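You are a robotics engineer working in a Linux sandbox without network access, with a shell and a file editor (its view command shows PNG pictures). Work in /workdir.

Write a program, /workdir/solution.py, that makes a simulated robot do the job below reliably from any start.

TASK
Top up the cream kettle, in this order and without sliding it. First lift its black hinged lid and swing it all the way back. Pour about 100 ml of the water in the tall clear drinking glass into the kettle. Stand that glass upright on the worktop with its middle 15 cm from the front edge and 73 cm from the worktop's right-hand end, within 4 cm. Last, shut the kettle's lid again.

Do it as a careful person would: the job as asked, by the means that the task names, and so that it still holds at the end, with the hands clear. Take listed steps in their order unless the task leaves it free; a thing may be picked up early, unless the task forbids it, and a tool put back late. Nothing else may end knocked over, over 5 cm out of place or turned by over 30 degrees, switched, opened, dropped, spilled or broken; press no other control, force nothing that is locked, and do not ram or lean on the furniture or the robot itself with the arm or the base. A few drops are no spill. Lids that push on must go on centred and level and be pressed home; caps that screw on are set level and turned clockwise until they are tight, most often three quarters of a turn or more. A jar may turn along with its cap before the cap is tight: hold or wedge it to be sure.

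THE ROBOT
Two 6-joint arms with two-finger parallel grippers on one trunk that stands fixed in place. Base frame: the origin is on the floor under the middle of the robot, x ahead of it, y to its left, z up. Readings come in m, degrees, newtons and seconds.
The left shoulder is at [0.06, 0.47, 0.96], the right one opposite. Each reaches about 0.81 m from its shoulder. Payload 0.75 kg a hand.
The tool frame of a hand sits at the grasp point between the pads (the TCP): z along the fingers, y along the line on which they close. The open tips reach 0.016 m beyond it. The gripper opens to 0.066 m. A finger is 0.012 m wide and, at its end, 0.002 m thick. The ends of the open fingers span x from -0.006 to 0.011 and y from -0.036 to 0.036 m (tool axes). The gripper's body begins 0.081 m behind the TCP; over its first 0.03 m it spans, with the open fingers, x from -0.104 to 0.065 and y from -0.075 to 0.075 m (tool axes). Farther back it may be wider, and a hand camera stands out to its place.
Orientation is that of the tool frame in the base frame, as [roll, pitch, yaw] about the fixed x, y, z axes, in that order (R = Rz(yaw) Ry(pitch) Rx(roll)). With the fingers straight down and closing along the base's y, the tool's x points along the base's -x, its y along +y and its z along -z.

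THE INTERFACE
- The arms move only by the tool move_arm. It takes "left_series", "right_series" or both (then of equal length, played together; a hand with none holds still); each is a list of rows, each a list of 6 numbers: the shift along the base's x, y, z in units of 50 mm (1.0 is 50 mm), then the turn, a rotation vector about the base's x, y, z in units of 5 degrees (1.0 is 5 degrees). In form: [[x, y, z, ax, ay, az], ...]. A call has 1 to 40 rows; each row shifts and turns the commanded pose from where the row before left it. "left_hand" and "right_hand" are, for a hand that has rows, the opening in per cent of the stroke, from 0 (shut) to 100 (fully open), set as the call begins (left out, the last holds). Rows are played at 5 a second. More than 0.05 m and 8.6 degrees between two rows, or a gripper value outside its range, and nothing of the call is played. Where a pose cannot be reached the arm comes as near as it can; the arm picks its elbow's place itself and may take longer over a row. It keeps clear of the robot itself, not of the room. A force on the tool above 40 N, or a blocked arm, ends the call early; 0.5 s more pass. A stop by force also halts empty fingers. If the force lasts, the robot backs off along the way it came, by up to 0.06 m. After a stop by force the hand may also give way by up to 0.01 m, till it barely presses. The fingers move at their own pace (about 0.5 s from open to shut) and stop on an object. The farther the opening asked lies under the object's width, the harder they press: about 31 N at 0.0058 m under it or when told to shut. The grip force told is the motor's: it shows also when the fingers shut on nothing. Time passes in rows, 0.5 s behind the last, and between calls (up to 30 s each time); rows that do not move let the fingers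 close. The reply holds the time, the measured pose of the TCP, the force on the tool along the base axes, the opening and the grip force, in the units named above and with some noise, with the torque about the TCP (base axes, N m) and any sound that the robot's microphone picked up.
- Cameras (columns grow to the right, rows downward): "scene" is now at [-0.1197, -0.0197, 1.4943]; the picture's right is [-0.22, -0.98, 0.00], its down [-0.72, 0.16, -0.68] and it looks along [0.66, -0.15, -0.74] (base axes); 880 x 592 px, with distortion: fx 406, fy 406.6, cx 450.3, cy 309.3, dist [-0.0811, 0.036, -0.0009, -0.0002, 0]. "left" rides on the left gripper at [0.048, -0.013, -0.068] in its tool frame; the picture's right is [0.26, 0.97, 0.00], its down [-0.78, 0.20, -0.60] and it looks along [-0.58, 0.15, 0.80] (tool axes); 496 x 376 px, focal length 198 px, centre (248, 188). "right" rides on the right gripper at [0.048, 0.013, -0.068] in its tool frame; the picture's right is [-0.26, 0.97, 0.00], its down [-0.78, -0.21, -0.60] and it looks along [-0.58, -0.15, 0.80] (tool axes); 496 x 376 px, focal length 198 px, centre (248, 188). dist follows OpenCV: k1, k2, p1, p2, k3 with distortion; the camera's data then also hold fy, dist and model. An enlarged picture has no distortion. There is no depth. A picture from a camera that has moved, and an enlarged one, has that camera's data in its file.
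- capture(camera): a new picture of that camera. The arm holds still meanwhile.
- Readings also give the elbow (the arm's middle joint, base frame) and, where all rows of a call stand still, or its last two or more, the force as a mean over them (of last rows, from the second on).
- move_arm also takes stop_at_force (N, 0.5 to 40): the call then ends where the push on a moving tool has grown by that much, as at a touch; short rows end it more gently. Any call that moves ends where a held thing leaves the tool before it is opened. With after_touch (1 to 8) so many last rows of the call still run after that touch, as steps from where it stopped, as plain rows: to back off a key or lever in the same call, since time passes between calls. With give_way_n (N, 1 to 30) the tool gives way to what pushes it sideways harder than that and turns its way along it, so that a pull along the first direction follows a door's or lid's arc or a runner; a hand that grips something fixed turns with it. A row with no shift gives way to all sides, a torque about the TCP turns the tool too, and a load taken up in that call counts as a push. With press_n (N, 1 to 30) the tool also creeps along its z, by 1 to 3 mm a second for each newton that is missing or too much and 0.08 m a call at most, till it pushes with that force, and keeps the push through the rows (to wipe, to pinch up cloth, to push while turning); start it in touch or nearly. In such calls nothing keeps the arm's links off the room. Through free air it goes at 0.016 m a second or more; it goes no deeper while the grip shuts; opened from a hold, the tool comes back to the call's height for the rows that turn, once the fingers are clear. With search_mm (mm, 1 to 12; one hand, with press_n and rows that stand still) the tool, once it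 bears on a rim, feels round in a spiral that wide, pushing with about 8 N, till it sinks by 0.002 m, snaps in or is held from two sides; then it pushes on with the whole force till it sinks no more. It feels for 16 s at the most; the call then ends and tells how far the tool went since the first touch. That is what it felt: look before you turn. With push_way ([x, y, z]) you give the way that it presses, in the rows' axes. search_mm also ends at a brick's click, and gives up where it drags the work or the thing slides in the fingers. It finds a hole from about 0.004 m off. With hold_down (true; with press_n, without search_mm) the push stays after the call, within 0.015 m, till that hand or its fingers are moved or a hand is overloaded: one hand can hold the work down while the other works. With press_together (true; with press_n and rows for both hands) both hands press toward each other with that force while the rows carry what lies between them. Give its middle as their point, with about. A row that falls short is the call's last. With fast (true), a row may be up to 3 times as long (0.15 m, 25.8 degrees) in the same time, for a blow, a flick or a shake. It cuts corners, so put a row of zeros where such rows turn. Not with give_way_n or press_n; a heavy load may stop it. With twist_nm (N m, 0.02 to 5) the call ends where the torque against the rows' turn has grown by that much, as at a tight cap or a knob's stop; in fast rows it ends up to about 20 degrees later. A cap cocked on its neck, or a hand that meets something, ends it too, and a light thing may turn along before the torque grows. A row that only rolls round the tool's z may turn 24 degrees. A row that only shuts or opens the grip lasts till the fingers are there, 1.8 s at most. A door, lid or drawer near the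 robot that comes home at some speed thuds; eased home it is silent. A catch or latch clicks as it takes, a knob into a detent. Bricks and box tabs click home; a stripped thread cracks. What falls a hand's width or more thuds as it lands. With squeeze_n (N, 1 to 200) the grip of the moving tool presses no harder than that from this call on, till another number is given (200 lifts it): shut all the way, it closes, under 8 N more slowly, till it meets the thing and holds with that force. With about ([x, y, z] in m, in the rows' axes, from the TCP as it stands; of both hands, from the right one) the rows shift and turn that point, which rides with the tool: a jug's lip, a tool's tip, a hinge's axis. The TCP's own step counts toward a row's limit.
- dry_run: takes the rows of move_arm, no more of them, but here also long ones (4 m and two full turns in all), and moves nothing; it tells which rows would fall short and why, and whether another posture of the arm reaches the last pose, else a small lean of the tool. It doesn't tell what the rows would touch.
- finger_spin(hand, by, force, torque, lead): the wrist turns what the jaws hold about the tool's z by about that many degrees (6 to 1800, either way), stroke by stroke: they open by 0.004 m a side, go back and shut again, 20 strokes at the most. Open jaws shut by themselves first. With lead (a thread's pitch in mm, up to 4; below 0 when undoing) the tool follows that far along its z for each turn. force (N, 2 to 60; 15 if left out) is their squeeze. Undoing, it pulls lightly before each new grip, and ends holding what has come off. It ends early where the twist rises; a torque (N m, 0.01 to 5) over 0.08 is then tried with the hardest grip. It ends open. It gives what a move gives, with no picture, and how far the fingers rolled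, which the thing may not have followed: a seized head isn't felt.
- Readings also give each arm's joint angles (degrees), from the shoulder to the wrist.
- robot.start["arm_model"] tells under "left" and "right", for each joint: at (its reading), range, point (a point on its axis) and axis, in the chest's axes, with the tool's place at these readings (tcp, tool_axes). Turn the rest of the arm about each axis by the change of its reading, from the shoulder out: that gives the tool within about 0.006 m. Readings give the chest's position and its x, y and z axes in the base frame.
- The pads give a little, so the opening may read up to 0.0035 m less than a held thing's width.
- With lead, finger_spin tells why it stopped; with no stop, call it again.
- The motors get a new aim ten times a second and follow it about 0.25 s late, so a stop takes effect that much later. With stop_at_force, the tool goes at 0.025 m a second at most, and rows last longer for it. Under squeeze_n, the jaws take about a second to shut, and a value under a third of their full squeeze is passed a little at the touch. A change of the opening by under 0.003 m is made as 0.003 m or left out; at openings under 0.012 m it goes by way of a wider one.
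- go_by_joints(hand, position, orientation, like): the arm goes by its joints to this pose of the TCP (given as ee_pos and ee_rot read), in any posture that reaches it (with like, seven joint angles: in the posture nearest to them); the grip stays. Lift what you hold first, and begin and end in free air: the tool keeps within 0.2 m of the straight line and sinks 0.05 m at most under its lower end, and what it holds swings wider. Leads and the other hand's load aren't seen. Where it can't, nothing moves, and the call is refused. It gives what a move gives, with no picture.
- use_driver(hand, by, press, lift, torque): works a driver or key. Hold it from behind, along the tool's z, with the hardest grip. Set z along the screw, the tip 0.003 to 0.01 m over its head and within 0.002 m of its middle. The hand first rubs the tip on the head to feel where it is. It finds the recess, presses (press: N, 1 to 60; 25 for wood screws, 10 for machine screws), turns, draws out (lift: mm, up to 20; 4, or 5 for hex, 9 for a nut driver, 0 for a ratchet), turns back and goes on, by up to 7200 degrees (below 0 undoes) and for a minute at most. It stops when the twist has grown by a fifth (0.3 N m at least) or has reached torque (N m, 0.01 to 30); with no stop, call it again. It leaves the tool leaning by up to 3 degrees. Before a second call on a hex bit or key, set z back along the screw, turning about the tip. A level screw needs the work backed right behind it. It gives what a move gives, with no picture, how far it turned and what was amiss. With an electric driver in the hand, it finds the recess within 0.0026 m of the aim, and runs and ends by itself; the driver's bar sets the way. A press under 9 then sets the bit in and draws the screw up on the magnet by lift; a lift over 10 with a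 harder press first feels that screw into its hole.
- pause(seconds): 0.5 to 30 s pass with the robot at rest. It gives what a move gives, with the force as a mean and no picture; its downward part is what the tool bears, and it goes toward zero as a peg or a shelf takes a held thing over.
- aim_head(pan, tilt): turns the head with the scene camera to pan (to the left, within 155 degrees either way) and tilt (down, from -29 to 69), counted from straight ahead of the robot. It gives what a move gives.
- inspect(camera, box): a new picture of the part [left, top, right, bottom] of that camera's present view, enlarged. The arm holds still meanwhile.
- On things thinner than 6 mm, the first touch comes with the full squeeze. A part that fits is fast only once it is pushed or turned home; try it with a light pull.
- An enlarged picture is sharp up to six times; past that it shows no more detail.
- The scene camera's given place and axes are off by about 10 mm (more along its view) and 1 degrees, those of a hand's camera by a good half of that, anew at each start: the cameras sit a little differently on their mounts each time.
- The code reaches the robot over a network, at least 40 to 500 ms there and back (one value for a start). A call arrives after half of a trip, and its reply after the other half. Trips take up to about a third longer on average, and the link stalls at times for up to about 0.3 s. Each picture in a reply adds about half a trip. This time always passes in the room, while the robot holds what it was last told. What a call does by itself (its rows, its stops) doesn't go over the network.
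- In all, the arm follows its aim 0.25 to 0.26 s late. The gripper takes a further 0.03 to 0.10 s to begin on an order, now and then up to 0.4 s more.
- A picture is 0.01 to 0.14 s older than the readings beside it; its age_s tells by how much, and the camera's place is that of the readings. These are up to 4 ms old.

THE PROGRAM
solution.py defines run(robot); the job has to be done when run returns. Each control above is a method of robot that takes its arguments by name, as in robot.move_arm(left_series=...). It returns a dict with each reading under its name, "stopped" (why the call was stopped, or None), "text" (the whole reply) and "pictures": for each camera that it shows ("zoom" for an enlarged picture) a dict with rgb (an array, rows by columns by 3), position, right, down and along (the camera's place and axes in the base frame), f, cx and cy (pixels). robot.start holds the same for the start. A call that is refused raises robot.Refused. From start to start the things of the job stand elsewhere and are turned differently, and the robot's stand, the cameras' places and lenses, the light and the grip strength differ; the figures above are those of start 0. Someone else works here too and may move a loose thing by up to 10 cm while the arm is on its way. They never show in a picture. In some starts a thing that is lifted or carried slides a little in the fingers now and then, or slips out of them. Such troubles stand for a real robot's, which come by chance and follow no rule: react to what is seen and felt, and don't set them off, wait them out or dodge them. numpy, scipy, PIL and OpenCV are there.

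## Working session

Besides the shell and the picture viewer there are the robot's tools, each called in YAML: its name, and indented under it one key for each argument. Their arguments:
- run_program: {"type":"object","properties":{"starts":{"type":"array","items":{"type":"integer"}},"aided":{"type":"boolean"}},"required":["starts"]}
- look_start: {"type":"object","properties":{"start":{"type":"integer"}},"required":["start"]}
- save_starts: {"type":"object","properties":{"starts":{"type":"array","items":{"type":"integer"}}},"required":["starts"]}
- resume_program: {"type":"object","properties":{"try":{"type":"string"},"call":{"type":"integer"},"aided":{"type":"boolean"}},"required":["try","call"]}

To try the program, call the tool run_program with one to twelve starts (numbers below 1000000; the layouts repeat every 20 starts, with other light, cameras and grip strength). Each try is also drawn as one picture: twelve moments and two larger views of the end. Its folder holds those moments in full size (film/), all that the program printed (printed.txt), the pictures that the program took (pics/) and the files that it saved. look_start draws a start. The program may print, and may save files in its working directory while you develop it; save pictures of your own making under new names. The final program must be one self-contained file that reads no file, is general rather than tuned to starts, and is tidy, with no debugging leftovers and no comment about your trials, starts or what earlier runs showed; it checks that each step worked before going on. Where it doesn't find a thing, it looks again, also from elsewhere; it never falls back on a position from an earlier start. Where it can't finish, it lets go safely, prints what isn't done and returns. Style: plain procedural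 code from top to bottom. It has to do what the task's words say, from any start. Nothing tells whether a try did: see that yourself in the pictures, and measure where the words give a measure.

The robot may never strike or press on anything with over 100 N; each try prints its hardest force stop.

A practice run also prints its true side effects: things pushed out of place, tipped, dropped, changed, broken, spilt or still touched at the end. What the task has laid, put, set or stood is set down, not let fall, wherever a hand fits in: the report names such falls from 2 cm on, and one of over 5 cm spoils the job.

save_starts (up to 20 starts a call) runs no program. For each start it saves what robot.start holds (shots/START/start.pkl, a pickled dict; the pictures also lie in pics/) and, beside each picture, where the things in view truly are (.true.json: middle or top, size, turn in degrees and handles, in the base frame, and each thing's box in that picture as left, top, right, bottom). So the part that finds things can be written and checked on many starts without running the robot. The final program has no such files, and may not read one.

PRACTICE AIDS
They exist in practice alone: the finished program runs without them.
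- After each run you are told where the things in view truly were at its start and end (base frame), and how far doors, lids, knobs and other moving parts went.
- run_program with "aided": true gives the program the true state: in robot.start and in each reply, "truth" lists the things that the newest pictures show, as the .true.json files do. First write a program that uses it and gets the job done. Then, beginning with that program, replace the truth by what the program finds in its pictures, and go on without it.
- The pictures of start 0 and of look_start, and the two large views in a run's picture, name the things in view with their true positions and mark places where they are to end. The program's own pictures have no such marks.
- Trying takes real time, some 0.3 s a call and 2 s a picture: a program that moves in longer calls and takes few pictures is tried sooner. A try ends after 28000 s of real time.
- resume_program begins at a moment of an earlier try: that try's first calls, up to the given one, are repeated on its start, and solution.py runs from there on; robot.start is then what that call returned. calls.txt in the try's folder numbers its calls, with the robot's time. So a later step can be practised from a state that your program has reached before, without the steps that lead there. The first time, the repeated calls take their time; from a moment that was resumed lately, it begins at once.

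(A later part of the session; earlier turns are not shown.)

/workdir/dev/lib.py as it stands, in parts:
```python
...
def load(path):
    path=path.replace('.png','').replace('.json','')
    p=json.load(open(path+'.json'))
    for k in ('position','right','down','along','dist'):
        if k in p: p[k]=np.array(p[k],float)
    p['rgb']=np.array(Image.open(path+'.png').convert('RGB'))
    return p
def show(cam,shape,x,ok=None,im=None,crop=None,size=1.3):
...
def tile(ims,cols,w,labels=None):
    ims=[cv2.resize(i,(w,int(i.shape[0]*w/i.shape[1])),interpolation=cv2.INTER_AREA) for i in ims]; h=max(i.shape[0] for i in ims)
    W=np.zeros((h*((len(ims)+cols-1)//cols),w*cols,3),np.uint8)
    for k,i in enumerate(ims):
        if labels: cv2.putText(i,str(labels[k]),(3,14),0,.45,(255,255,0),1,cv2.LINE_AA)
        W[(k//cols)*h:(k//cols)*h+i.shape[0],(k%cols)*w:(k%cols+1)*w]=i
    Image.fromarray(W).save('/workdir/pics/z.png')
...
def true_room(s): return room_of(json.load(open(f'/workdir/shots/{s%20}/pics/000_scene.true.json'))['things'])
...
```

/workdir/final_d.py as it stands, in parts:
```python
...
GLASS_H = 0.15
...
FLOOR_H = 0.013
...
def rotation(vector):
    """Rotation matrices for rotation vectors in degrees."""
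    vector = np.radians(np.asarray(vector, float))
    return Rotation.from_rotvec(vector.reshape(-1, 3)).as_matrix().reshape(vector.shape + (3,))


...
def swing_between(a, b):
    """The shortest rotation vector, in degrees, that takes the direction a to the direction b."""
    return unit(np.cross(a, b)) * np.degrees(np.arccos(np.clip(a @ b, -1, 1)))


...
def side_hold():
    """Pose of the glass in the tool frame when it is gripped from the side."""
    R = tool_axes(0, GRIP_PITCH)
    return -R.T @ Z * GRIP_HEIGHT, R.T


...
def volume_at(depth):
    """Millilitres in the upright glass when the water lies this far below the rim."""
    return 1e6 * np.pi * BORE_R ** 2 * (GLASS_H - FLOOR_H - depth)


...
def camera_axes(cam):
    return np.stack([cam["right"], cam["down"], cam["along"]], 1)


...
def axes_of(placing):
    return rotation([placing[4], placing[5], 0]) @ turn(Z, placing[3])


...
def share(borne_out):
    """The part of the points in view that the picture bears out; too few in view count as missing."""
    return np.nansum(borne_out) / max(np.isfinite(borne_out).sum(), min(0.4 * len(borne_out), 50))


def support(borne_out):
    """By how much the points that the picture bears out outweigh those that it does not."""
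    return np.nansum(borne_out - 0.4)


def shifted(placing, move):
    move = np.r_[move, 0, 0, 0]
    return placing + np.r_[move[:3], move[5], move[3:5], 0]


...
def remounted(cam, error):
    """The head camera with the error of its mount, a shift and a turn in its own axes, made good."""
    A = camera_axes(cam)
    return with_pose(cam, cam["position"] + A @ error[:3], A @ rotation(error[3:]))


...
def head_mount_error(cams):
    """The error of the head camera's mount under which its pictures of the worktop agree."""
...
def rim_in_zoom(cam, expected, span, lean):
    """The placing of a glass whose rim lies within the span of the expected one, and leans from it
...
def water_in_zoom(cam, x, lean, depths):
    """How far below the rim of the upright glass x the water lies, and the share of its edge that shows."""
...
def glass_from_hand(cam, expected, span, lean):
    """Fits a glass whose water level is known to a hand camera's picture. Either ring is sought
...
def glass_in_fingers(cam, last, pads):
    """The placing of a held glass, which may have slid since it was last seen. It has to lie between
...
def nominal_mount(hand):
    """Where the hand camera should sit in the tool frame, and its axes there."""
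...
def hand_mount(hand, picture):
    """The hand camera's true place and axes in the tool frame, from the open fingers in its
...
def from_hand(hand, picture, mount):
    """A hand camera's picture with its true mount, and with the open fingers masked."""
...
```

```bash
cd /workdir && cat src/b_plan.py
```

```text
# ---------------------------------------------------------------- planning

def best_of(ease_of, gap_of, bonus, need_gap, enough_ease=20):
    """Picks among candidate paths. ease_of is [posture, candidate]; gap_of(indices) gives the
    candidates' least gaps. Returns the score, the candidate and the wrist posture, or None."""
    hope = np.minimum(ease_of.max(0), enough_ease) + bonus
    order = np.argsort(-hope)[:np.isfinite(hope).sum()]
    best = None
    for part in np.array_split(order, len(order) // 60 + 1):
        if not len(part) or (best and best[0] >= hope[part[0]]):
            break
        gap = gap_of(part)
        score = np.where(gap > 0, hope[part] - 30 * np.maximum(1 - gap / need_gap, 0), -np.inf)
        if np.isfinite(score.max()) and (not best or score.max() > best[0]):
            i = part[score.argmax()]
            best = (score.max(), i, ease_of[:, i].argmax())
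    return best


def only(ease_of, posture):
    """Rules out the other wrist posture, unless posture is None."""
    if posture is not None:
        ease_of[1 - posture] = -np.inf
    return ease_of


def knob_path(room, options, angles):
    """Tool poses that ride on the knob. An option gives the fingers' azimuth and pitch with the
    lid shut, and how far toward their tips the knob lies."""
    K = turn(Z, room["yaw"])
    R = turn(K[:, 1], angles) @ tool_axes(options[..., 0], options[..., 1])[..., None, :, :]
    knob = room["kettle"] + (HINGE + turn(Y, angles) @ (KNOB - HINGE)) @ K.T
    return knob - R[..., 2] * options[..., 2, None, None], R


def aloof(p, R):
    """The same poses drawn back and up, from where the hand camera sees the kettle."""
    return p - R[..., 2] * 0.04 + Z * 0.025, R


def plan_opening(room, hand):
    """How this hand can take the knob and swing the lid: (score, option, posture) or None."""
    options = grid(bearing(room["kettle"] - SHOULDER[hand]) + np.arange(-70, 71, 4.),
                   (10, 13, 16, 20, 24, 30, 36), (0.002, 0.008))
    angles = np.linspace(0, LID_OPEN, 8)
    p, R = knob_path(room, options, angles)
    above = aloof(p, R)[0]

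    def gap_of(i):
        P, r = arm_balls(hand, p[i], R[i], hand_balls(0.021))
        K = in_kettle(room, P)
        d = np.minimum(to_body(K) - 0.004, to_lid(K, angles[:, None], False))
        return np.minimum(1000 * (np.minimum(d, to_room(room, P) - 0.02) - r).min((1, 2)),
                          gaps(room, hand, above[i], R[i], hand_balls(0.066)).min(1) - 14)

    best = best_of(ease(hand, np.concatenate([above[:, ::-1], p], 1), np.concatenate([R[:, ::-1], R], 1)), gap_of,
                   -0.3 * np.abs(options[:, 1] - 22) - 600 * options[:, 2], 4, 26)
    return best and (best[0], options[best[1]], best[2])


def sweep_path(room, options):
    """Tool poses that take the fingertips from behind the raised lid to above the kettle's middle.
    An option gives the fingers' azimuth and pitch, and how far to the side they pass."""
    way = grid(np.linspace(0.125, 0.015, 4), [0], [0.275]) + options[..., 2, None, None] * Y
    p = room["kettle"] + way @ turn(Z, room["yaw"]).T
    return p, np.broadcast_to(tool_axes(options[..., 0], options[..., 1])[..., None, :, :], p.shape + (3,))


def plan_shutting(room, hand):
    """How this hand can tip the lid shut: (score, option, posture) or None."""
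    options = grid(bearing(room["kettle"] - SHOULDER[hand]) + np.arange(-70, 71, 5.), np.arange(-14, 57, 7.),
                   np.linspace(-0.036, 0.036, 5))
    p, R = sweep_path(room, options)

    def gap_of(i):
        return np.minimum(gaps(room, hand, p[i, 0], R[i, 0], hand_balls(0)),
                          gaps({**room, "lid": 0}, hand, p[i], R[i], hand_balls(0)).min(1))

    bonus = -0.05 * np.abs(options[:, 1] - 25) - 100 * np.abs(options[:, 2]) - strain(hand, p, R)
    best = best_of(ease(hand, p, R), gap_of, bonus, 28)
    return best and (best[0], options[best[1]], best[2])


def choose_hand(room, plan):
    """The hand for which this planner finds the better way, its option and its wrist's posture."""
    found = [(*best, hand) for hand in HANDS for best in [plan(room, hand)] if best]
    if not found:
        raise Trouble("neither hand can reach the lid")
    _, option, posture, hand = max(found, key=lambda way: way[0])
    return hand, option, posture


def side_hold():
    """Pose of the glass in the tool frame when it is gripped from the side."""
    R = tool_axes(0, GRIP_PITCH)
    return -R.T @ Z * GRIP_HEIGHT, R.T


def carrying(hold, foot, axes):
    """The tool pose that puts the held glass's foot and axes here."""
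    R = axes @ hold[1].T
    return foot - R @ hold[0], R


def pour_path(room, hold, option, tilts):
    """Tool poses that bring the lip over the kettle while tilting the glass. An option gives the
    fingers' azimuth, the side to which the foot swings, the tilt axis's skew, the lip's place over
    the mouth, and its shift from there when upright; both toward the foot, toward the arm and up."""
    option, tilts = np.asarray(option)[..., None, :], np.asarray(tilts)
    azimuth, side = option[..., 0], np.sign(option[..., 1])
    axis = turn(Z, azimuth + option[..., 2])[..., 0]
    foot_way = side[..., None] * np.cross(Z, axis)
    tip = turn(axis, side * tilts)
    shift = option[..., 3:6] + option[..., 6:9] * np.clip(1 - tilts[:, None] / 58, 0, 1) ** [2, 2, 1]
    lip = (room["kettle"] + Z * (RIM_Z + shift[..., 2:]) + foot_way * (STREAM_THROW + shift[..., :1])
           - axis * shift[..., 1:2])
    return carrying(hold, lip - apply(tip, Z * GLASS_H - foot_way * GLASS_R), tip @ turn(Z, azimuth))


def plan_pour(room, grip, hold):
    """How the glass can be poured from with this grip: the score and the option for pour_path."""
    hand, way, posture = grip
    low = np.array([-10, -1, -25, -0.02, -0.02, 0.04, 0, 0, 0])
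    high = np.array([70, 1, 25, 0.02, 0.02, 0.085, 0.14, 0.08, 0.14])
    found = (-np.inf, None, None)
    for stride in (1, 1, 0.2, 0.15, 0.1, 0.07):
        if stride == 1 or found[1] is None:
            drawn = DICE.uniform(low, high, (1500, 9))
        else:
            drawn = np.clip(found[2] + stride * (high - low) * DICE.normal(size=(500, 9)), low, high)
        options = np.c_[bearing(room["kettle"] - SHOULDER[hand]) + way * INWARD[hand] * drawn[:, 0], drawn[:, 1:]]
        p, R = pour_path(room, hold, options, [0, 10, 20, 30, 40, 50, 60, 72, 84])
        roll = arm_joints(hand, p[:, 0], R[:, 0])[0][posture, :, 3]
        margin = np.where(roll * way * (1 - 2 * posture) > 10, only(ease(hand, p, R), posture), -np.inf)
        bonus = (9 + 3 * way - 0.1 * np.abs(drawn[:, 2]) - (np.hypot(drawn[:, 3], drawn[:, 4]) / 0.012) ** 2
                 - 200 * drawn[:, 5] - drawn[:, 6:] @ [5, 5, 20] - strain(hand, p, R))
        best = best_of(np.where(np.minimum(margin, 20) + bonus > found[0], margin, -np.inf),
                       lambda i: gaps({**room, "glass": None}, hand, p[i], R[i], loaded_balls(hold)).min(1), bonus, 24)
        if best and best[0] > found[0]:
            found = best[0], options[best[1]], drawn[best[1]]
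    return found[:2]


def side_path(foot, azimuth):
    """Poses from which the hand looks at an upright glass, far and near, the grip and the lift."""
    R = tool_axes(azimuth, GRIP_PITCH)[..., None, :, :]
    back, up = np.array([[0.08, 0.045, 0, 0], [0.085, 0.003, 0, LIFT]])[..., None]
    p = foot[..., None, :] + Z * (GRIP_HEIGHT + up) - turn(Z, azimuth)[..., None, :, 0] * back
    return p, np.broadcast_to(R, p.shape + (3,))


def side_access(room, hand, way, feet):
    """How easily the hand takes or leaves the glass at these places, and from which azimuths;
    both as [posture, place]."""
    offsets = np.arange(10, 81, 7.)
    azimuths = bearing(feet - SHOULDER[hand])[:, None] + way * INWARD[hand] * offsets
    p, R = side_path(feet[:, None], azimuths)
    margin = ease(hand, p, R)
    gap, easy = np.zeros(azimuths.shape), np.isfinite(margin.max(0))
    gap[easy] = gaps({**room, "glass": None}, hand, p[easy], R[easy], hand_balls(0.066)).min(1)
    bonus = -0.03 * np.abs(offsets - (35, 60, 15)[room["troubles"] % 3]) - (way < 0) - strain(hand, p, R)
    score = np.where(gap > 0, np.minimum(margin, 20) - 30 * np.maximum(1 - gap / 30, 0) + bonus, -np.inf)
    return score.max(-1), azimuths[np.arange(len(feet)), score.argmax(-1)]


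def goal_of(room):
    return np.array([room["edge"] + GOAL_FROM_EDGE, room["end"] + GOAL_FROM_END, WORKTOP_Z])


def free_places(room):
    """Where the glass may stand for a while, in sight and apart from its goal, and how good each is."""
    feet = grid(room["edge"] + np.arange(0.055, 0.24, 0.02), room["end"] + np.arange(0.15, 0.9, 0.02), [WORKTOP_Z])
    K = in_kettle(room, feet[:, None] + Z * np.array([[0.02], [0.08], [0.15]]))
    to_kettle = np.minimum(to_body(K), to_lid(K, room["lid"])).min(1) - GLASS_R
    in_sight = sight_is_free(K[:, 0], in_kettle(room, room["eye"]), lambda Q: to_body(Q) - GLASS_R)
    worth = 20 - 400 * np.maximum(0.05 - to_kettle, 0) - 200 * np.maximum(room["edge"] + 0.08 - feet[:, 0], 0)
    keep = in_sight & (to_kettle > 0.025) & (np.linalg.norm(feet - goal_of(room), axis=1) > 0.07)
    return feet[keep], worth[keep]


def plan_carry(room, to_pour, grip=None):
    """The next leg of the glass's way, either to a hand that can pour or to the goal. The way may
    lead over free places, where one grip leaves the glass and another takes it.
    Returns the grip and where that leaves the glass; None stands for pouring."""
    free, worth = free_places(room)
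    feet, worth = np.vstack([free, goal_of(room), room["stood"]]), np.r_[worth, -np.inf, -np.inf]
    access = np.concatenate([side_access(room, hand, way, feet)[0] for hand, way, _ in GRIPS[::2]])
    access[:, :-2] = np.minimum(access[:, :-2], worth[:-2] + 0.1 * access[:, :-2])
    pouring = np.array([plan_pour(room, g, side_hold())[0] if to_pour else -np.inf for g in GRIPS])
    standing = np.full(len(feet), -np.inf)
    standing[-2] = -np.inf if to_pour else np.inf
    for _ in range(3):
        leaving = np.minimum(access, standing) - 3 * np.linalg.norm(feet - room["stood"], axis=1)
        holding = np.maximum(pouring, leaving.max(1))
        standing[:-2] = np.minimum(access, holding[:, None]).max(0)[:-2] - RELAY_COST
    taking = np.minimum(holding, access[:, -1] if grip is None else [np.inf if g == grip else -np.inf for g in GRIPS])
    k = taking.argmax()
    if not np.isfinite(taking[k]):
        raise Trouble("no hand can bring the glass where it has to go")
    dbg('carry plan', GRIPS[k], taking[k], 'pour', pouring[k], feet[leaving[k].argmax()], access[k, -1], access[k, leaving[k].argmax()])
    return GRIPS[k], None if pouring[k] >= holding[k] else feet[leaving[k].argmax()]


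def plan_route(room, hand, posture, start, end, balls, others=(), foot=None):
    """A smooth path between two poses that is easy for the arm and clear of the room. Its turns
    stray from the shortest only about the vertical, so a glass stays upright. Given the place of
    that glass's foot in the tool frame, the path keeps it low over the worktop where it can."""
    def paths(bends, steps):
        t = np.linspace(0, 1, steps)[:, None]
        stray = np.hstack([9 * t * (1 - t) ** 3, 15 * (t * (1 - t)) ** 2, 9 * t ** 3 * (1 - t)]) @ bends
        return (start[0] + t * (end[0] - start[0]) + stray[..., :3],
                turn(Z, stray[..., 3]) @ rotation(t * turn_between(start[1], end[1])) @ start[1])

    found, strides = (-np.inf, np.zeros((3, 4))), [0.08, 0.15, 0.3, 0.6, 1, 0.3]
    for _ in range(40):
        stride = strides.pop() if np.isfinite(found[0]) else np.linspace(0, 1.2, 300)[:, None, None]
        drawn = DICE.normal(size=(300, 3, 4)) * [0.07, 0.05, 0.07, 18] * (DICE.random((300, 1, 4)) < 0.6)
        bends = found[1] + stride * drawn
        p, R = paths(bends, 25)
        steps = np.linalg.norm(np.diff(p, axis=1), axis=-1)
        wanted = np.full(p.shape[:2], 40.0)
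        for terminus in (start, end):
            there = gaps(room, hand, *terminus, balls, others)
            wanted = np.minimum(wanted, there + 250 * np.linalg.norm(p - terminus[0], axis=-1))
        bonus = -15 * steps.sum(1) - 0.02 * np.abs(bends[:, :, 3]).sum(1)
        if foot is not None:
            feet = (p + R @ foot)[:, 1:]
            exposed = np.maximum(feet[..., 2] - WORKTOP_Z - LIFT, 2 * (room["edge"] + 0.04 - feet[..., 0]))
            bonus -= 30 * (steps * np.clip(exposed / 0.04, 0, 1)).sum(1)
        margin = only(ease(hand, p[:, 1:], R[:, 1:]), posture)
        best = best_of(np.where(np.minimum(margin, 20) + bonus > found[0], margin, -np.inf),
                       lambda i: (gaps(room, hand, p[i], R[i], balls, others) - wanted[i]).min(1) + 25, bonus, 25)
        if best and best[0] > found[0]:
            found = best[0], bends[best[1]]
        if not strides:
            return paths(found[1], 60)
    raise Trouble(f"the {hand} arm has no clear way")


def folded(q):
    """The joints with the arm folded up out of the way and the wrist left as it is."""
    return np.r_[5, -40, 110, q[3:]]


def held_at_tilt(degrees):
    """Millilitres that stay in the glass at this tilt."""
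    across = np.linspace(-1, 1, 201) * BORE_R
    depth = np.clip(GLASS_H - FLOOR_H - (BORE_R - across) * np.tan(np.radians(degrees))[..., None], 0, None)
    return 1e6 * (depth * 2 * np.sqrt(BORE_R ** 2 - across ** 2)).sum(-1) * BORE_R / 100


def tilt_that_leaves(millilitres):
    tilts = np.linspace(88, 0, 177)
    return np.interp(millilitres, held_at_tilt(tilts), tilts)


def volume_at(depth):
    """Millilitres in the upright glass when the water lies this far below the rim."""
    return 1e6 * np.pi * BORE_R ** 2 * (GLASS_H - FLOOR_H - depth)


def depth_of(millilitres):
    return GLASS_H - FLOOR_H - millilitres / (1e6 * np.pi * BORE_R ** 2)
```

```bash
cd /workdir && cat > dev/w150.py <<'EOF'
exec(open('/workdir/dev/lib.py').read())
D='runs/042_start323/pics/'
L=lambda n:{**load(D+n),'shades':{}}
head=head_mount_error([L(n) for n in('002_scene','004_scene','006_scene')]); print(head)
def tcp(pic):
    place,axes=nominal_mount('right'); R=camera_axes(pic)@axes.T
    return pic['position']-R@place,R
mount=hand_mount('right',L('000_right')); print(mount[2])
room=true_room(323); print(room)
z=remounted(L('052_zoom'),head)
x,s=rim_in_zoom(z,np.r_[room['glass']+Z*.15,0,0,0,0],.025,.5); x,w=water_in_zoom(z,x,.5,(0.02,GLASS_H-FLOOR_H)); print('glass',x,s,w,volume_at(x[6])); depth=x[6]; foot0=np.r_[x[:2],.91]
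z=remounted(L('069_zoom'),head); x,s=rim_in_zoom(z,np.r_[foot0+Z*.15,0,0,0,0],.025,.1); sight=x[:3]-z['position']; rim=x[:3]+sight*(1.06-x[2])/sight[2]; print('standing rim',rim,s)
p,R=tcp(L('068_right')); hold=R.T@(rim-p); up=R.T@Z; print('hold',hold)
ims=[]
for a,b in (('078','079'),('095','096')):
    p,R=tcp(L(a+'_right')); e=np.r_[p+R@hold,0,swing_between(Z,R@up)[:2],0]
    z=remounted(L(b+'_zoom'),head)
    for span in (.025,.06):
        x,s=rim_in_zoom(z,e,span,2); sight=x[:3]-z['position']
        print(a,span,'expected',e,'seen',x,s)
        ims.append(show(z,rim_shape,x,im=show(z,rim_shape,e,ok=np.zeros(48))))
last=None
for a in ('068','073','075','078','087','090','092','095'):
    pic=L(a+'_right'); p,R=tcp(pic); cam=from_hand('right',pic,mount)
    if last is None: f,ax=side_hold()
    foot,axes=p+R@f,R@ax
    last=np.r_[foot+axes[:,2]*GLASS_H,0,swing_between(Z,axes[:,2])[:2],depth]
    x=glass_in_fingers(cam,last,p); print(a,p,(x-last)*[1000,1000,1000,1,1,1,1000])
    if (np.abs(x-last)[:6]>[.003]*3+[2]*3).any():
        sw=rotation(swing_between(axes_of(last)[:,2],axes_of(x)[:,2])); f,ax=R.T@(x[:3]+sw@(foot-last[:3])-p),R.T@sw@axes
    ims.append(show(cam,glass_shape,x))
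tile(ims,4,450)
EOF
time python3 dev/w150.py
```

```text
[-0.0024  0.     -0.0024  0.0263  1.2406  0.4109]
0.9868421052631579
{'kettle': array([ 0.5019, -0.051 ,  0.91  ]), 'yaw': -165.0, 'glass': array([ 0.461, -0.372,  0.91 ]), 'edge': 0.33999999999999997, 'end': -0.58, 'lid': 0, 'troubles': 0}
glass [ 0.4612 -0.3718  1.0588  0.0002 -0.162  -0.0281  0.0657] 0.9375 0.9583333333333334 184.37447824639884
standing rim [ 0.4592 -0.3699  1.06  ] 0.8541666666666666
hold [ 0.0479  0.0032 -0.0254]
078 0.025 expected [ 0.5591 -0.1577  1.2     0.     -0.6755 -0.1883  0.    ] seen [ 0.5677 -0.1569  1.2181 -0.     -0.5281 -0.3203  0.    ] 0.375
078 0.06 expected [ 0.5591 -0.1577  1.2     0.     -0.6755 -0.1883  0.    ] seen [ 0.564  -0.1151  1.1909  0.     -0.2976  0.2178  0.    ] 0.4791666666666667
095 0.025 expected [ 0.4568 -0.3695  1.0954  0.     -0.1895 -0.825   0.    ] seen [ 0.4674 -0.3465  1.0902  0.0005 -0.8234 -0.249   0.    ] 0.3333333333333333
095 0.06 expected [ 0.4568 -0.3695  1.0954  0.     -0.1895 -0.825   0.    ] seen [ 0.4336 -0.3758  1.069  -0.0002  0.2331 -1.2566  0.    ] 0.4583333333333333
    supports [12, 17, 16, -26, -29]
068 [ 0.4594 -0.3613  1.0064] [ 0.8578  0.7396 -2.4226 -0.0016  1.3686 -1.0489  0.1997]
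    supports [-17, -20]
073 [ 0.5121 -0.2594  1.0424] [0. 0. 0. 0. 0. 0. 0.]
    supports [-15, -18]
075 [ 0.5355 -0.1929  1.0679] [0. 0. 0. 0. 0. 0. 0.]
    supports [-13, -11]
078 [ 0.5563 -0.1497  1.1463] [0. 0. 0. 0. 0. 0. 0.]
    supports [-10, -32]
087 [ 0.5535 -0.1527  1.1512] [0. 0. 0. 0. 0. 0. 0.]
    supports [-21, -15]
090 [ 0.5505 -0.1931  1.0727] [0. 0. 0. 0. 0. 0. 0.]
    supports [-14, -23]
092 [ 0.5047 -0.2809  1.0481] [0. 0. 0. 0. 0. 0. 0.]
    supports [-19, -21]
095 [ 0.4574 -0.361   1.0417] [0. 0. 0. 0. 0. 0. 0.]
real	0m17.734s
user	0m16.247s
sys	0m1.072s
```

View /workdir/pics/z.png

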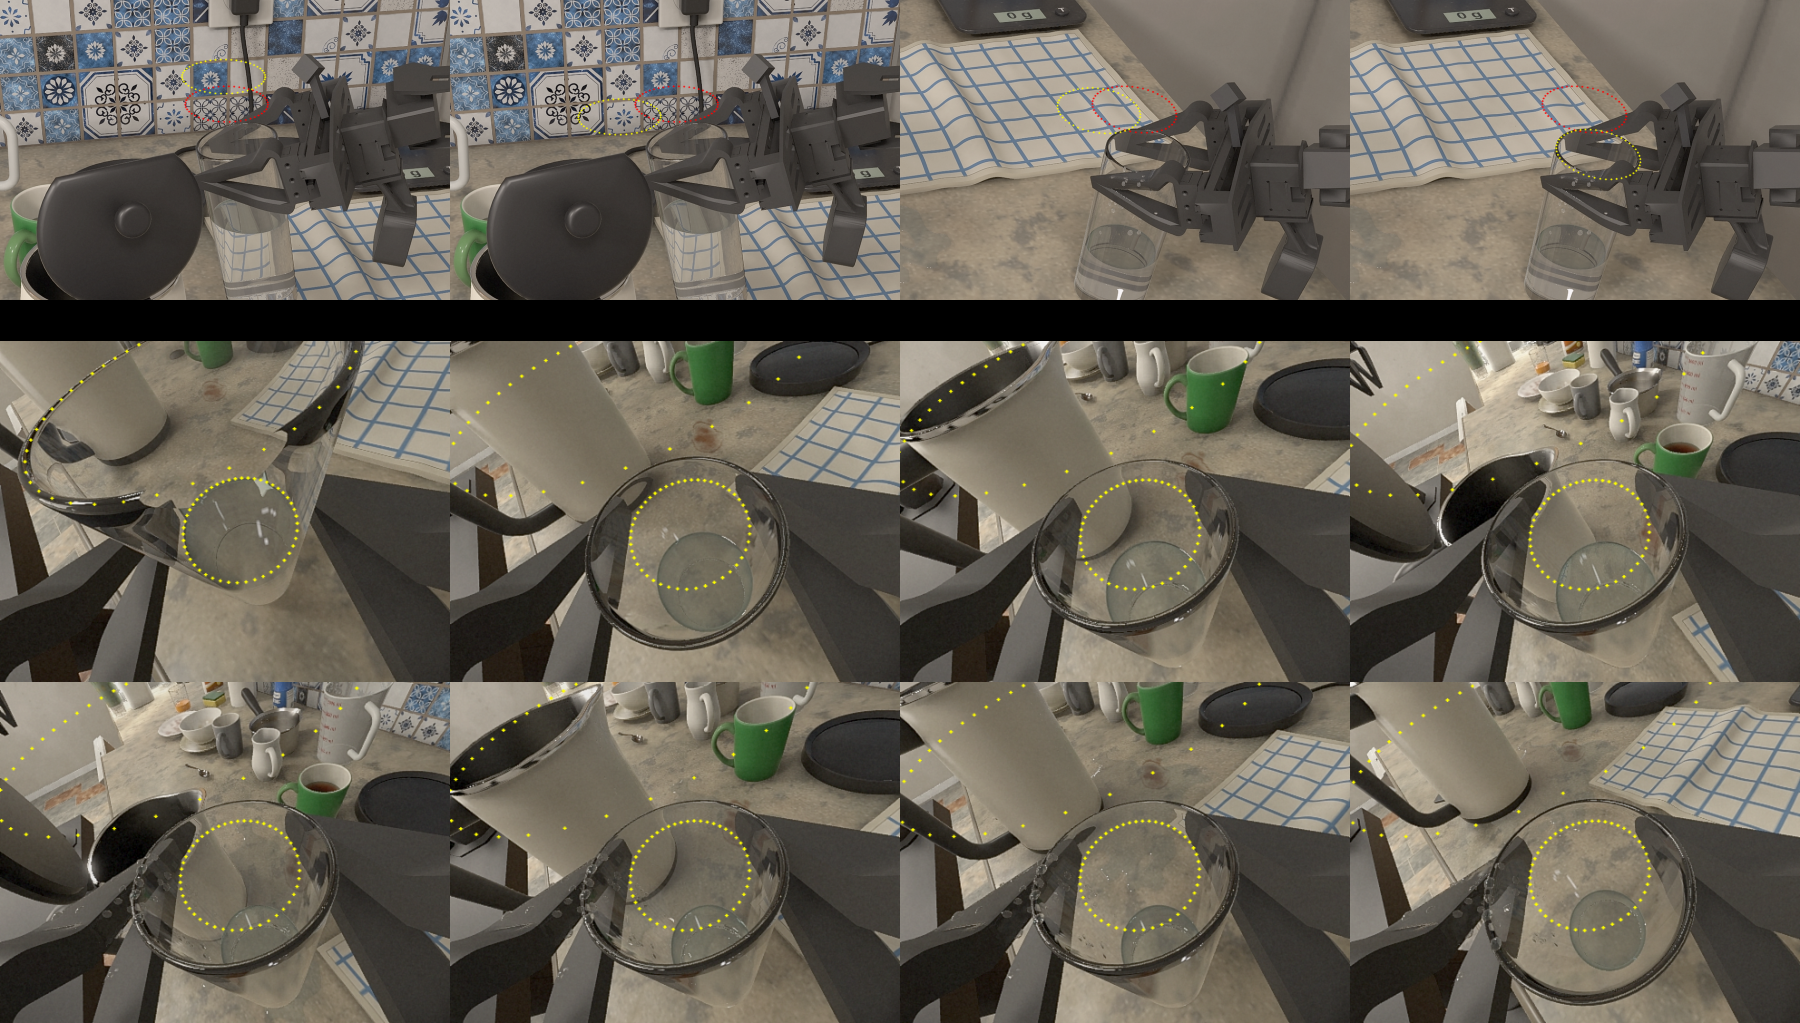

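```bash
cd /workdir && cat > dev/w151.py <<'EOF'
exec(open('/workdir/dev/lib.py').read())
D='runs/042_start323/pics/'
L=lambda n:{**load(D+n),'shades':{}}
def tcp(pic):
    place,axes=nominal_mount('right'); R=camera_axes(pic)@axes.T
    return pic['position']-R@place,R
mount=hand_mount('right',L('000_right')); print(mount[2]); depth=.0657
ims=[];labels=[]
f,ax=side_hold()
for a in ('073','075','078'):
    pic=L(a+'_right'); p,R=tcp(pic); cam=from_hand('right',pic,mount)
    foot,axes=p+R@f,R@ax
    last=np.r_[foot+axes[:,2]*GLASS_H,0,swing_between(Z,axes[:,2])[:2],depth]
    for slide,span,lean in ((0.016, 0.009, 2), (0.032, 0.012, 3), (0.044,.012,4),(0.056, 0.015, 4)):
        x,b=glass_from_hand(cam, shifted(last, -axes_of(last)[:, 2] * slide), span, lean)
        print(a,slide,((x-last)[:3]@R*1000).round(1),(x-last)[4:].round(3),support(b),[share(r) for r in np.split(b,2)],np.linalg.norm(np.cross(p - x[:3], axes_of(x)[:, 2])))
        ims.append(show(cam,glass_shape,x,b)); labels.append(f'{a} {slide}')
tile(ims,4,480,labels)
EOF
time python3 dev/w151.py
```

```text
0.9868421052631579
073 0.016 [-23.4   3.2  -4.8] [ 0.047 -0.209 -0.   ] -15.399999999999997 [np.float64(0.18181818181818182), np.float64(0.22916666666666666)] 0.012878494322323608
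073 0.032 [-41.8  -0.    1.1] [-1.205  0.497 -0.002] 31.8 [np.float64(0.76), np.float64(0.875)] 0.013654386355269782
073 0.044 [-41.8   0.    1.1] [-1.195  0.514 -0.002] 31.8 [np.float64(0.76), np.float64(0.875)] 0.013655388311107013
073 0.056 [-41.8   0.    1.1] [-1.206  0.509 -0.002] 30.8 [np.float64(0.72), np.float64(0.875)] 0.01365293127347855
075 0.016 [-19.6   5.   -4.4] [-0.695  0.116  0.   ] -11.599999999999998 [np.float64(0.1388888888888889), np.float64(0.3541666666666667)] 0.012442979407530533
075 0.032 [-42.1  -0.6   3. ] [-4.981  2.157  0.001] 18.0 [np.float64(0.7037037037037037), np.float64(0.6041666666666666)] 0.013410559689590594
075 0.044 [-42.1   0.5   3.8] [-5.165  3.097  0.001] 19.400000000000002 [np.float64(0.7692307692307693), np.float64(0.6041666666666666)] 0.012768589110307581
075 0.056 [-42.1  -0.8   3. ] [-5.133  2.137  0.001] 17.0 [np.float64(0.6666666666666666), np.float64(0.6041666666666666)] 0.01340341355718899
078 0.016 [-22.7  -8.3  -6.9] [-0.468  0.625 -0.   ] -10.799999999999999 [np.float64(0.17647058823529413), np.float64(0.3333333333333333)] 0.017094432649071463
078 0.032 [-41.4  -0.6   2.8] [-5.936  1.816  0.   ] 18.400000000000002 [np.float64(0.6923076923076923), np.float64(0.625)] 0.013688660782626122
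078 0.044 [-40.5   1.7  -2.8] [-3.499  2.491 -0.   ] 11.2 [np.float64(0.4166666666666667), np.float64(0.625)] 0.01809154577590393
078 0.056 [-41.7   0.2   2.9] [-5.666  2.295  0.001] 14.400000000000002 [np.float64(0.6153846153846154), np.float64(0.5833333333333334)] 0.013562522517737798
real	0m8.148s
user	0m7.394s
sys	0m0.613s
```

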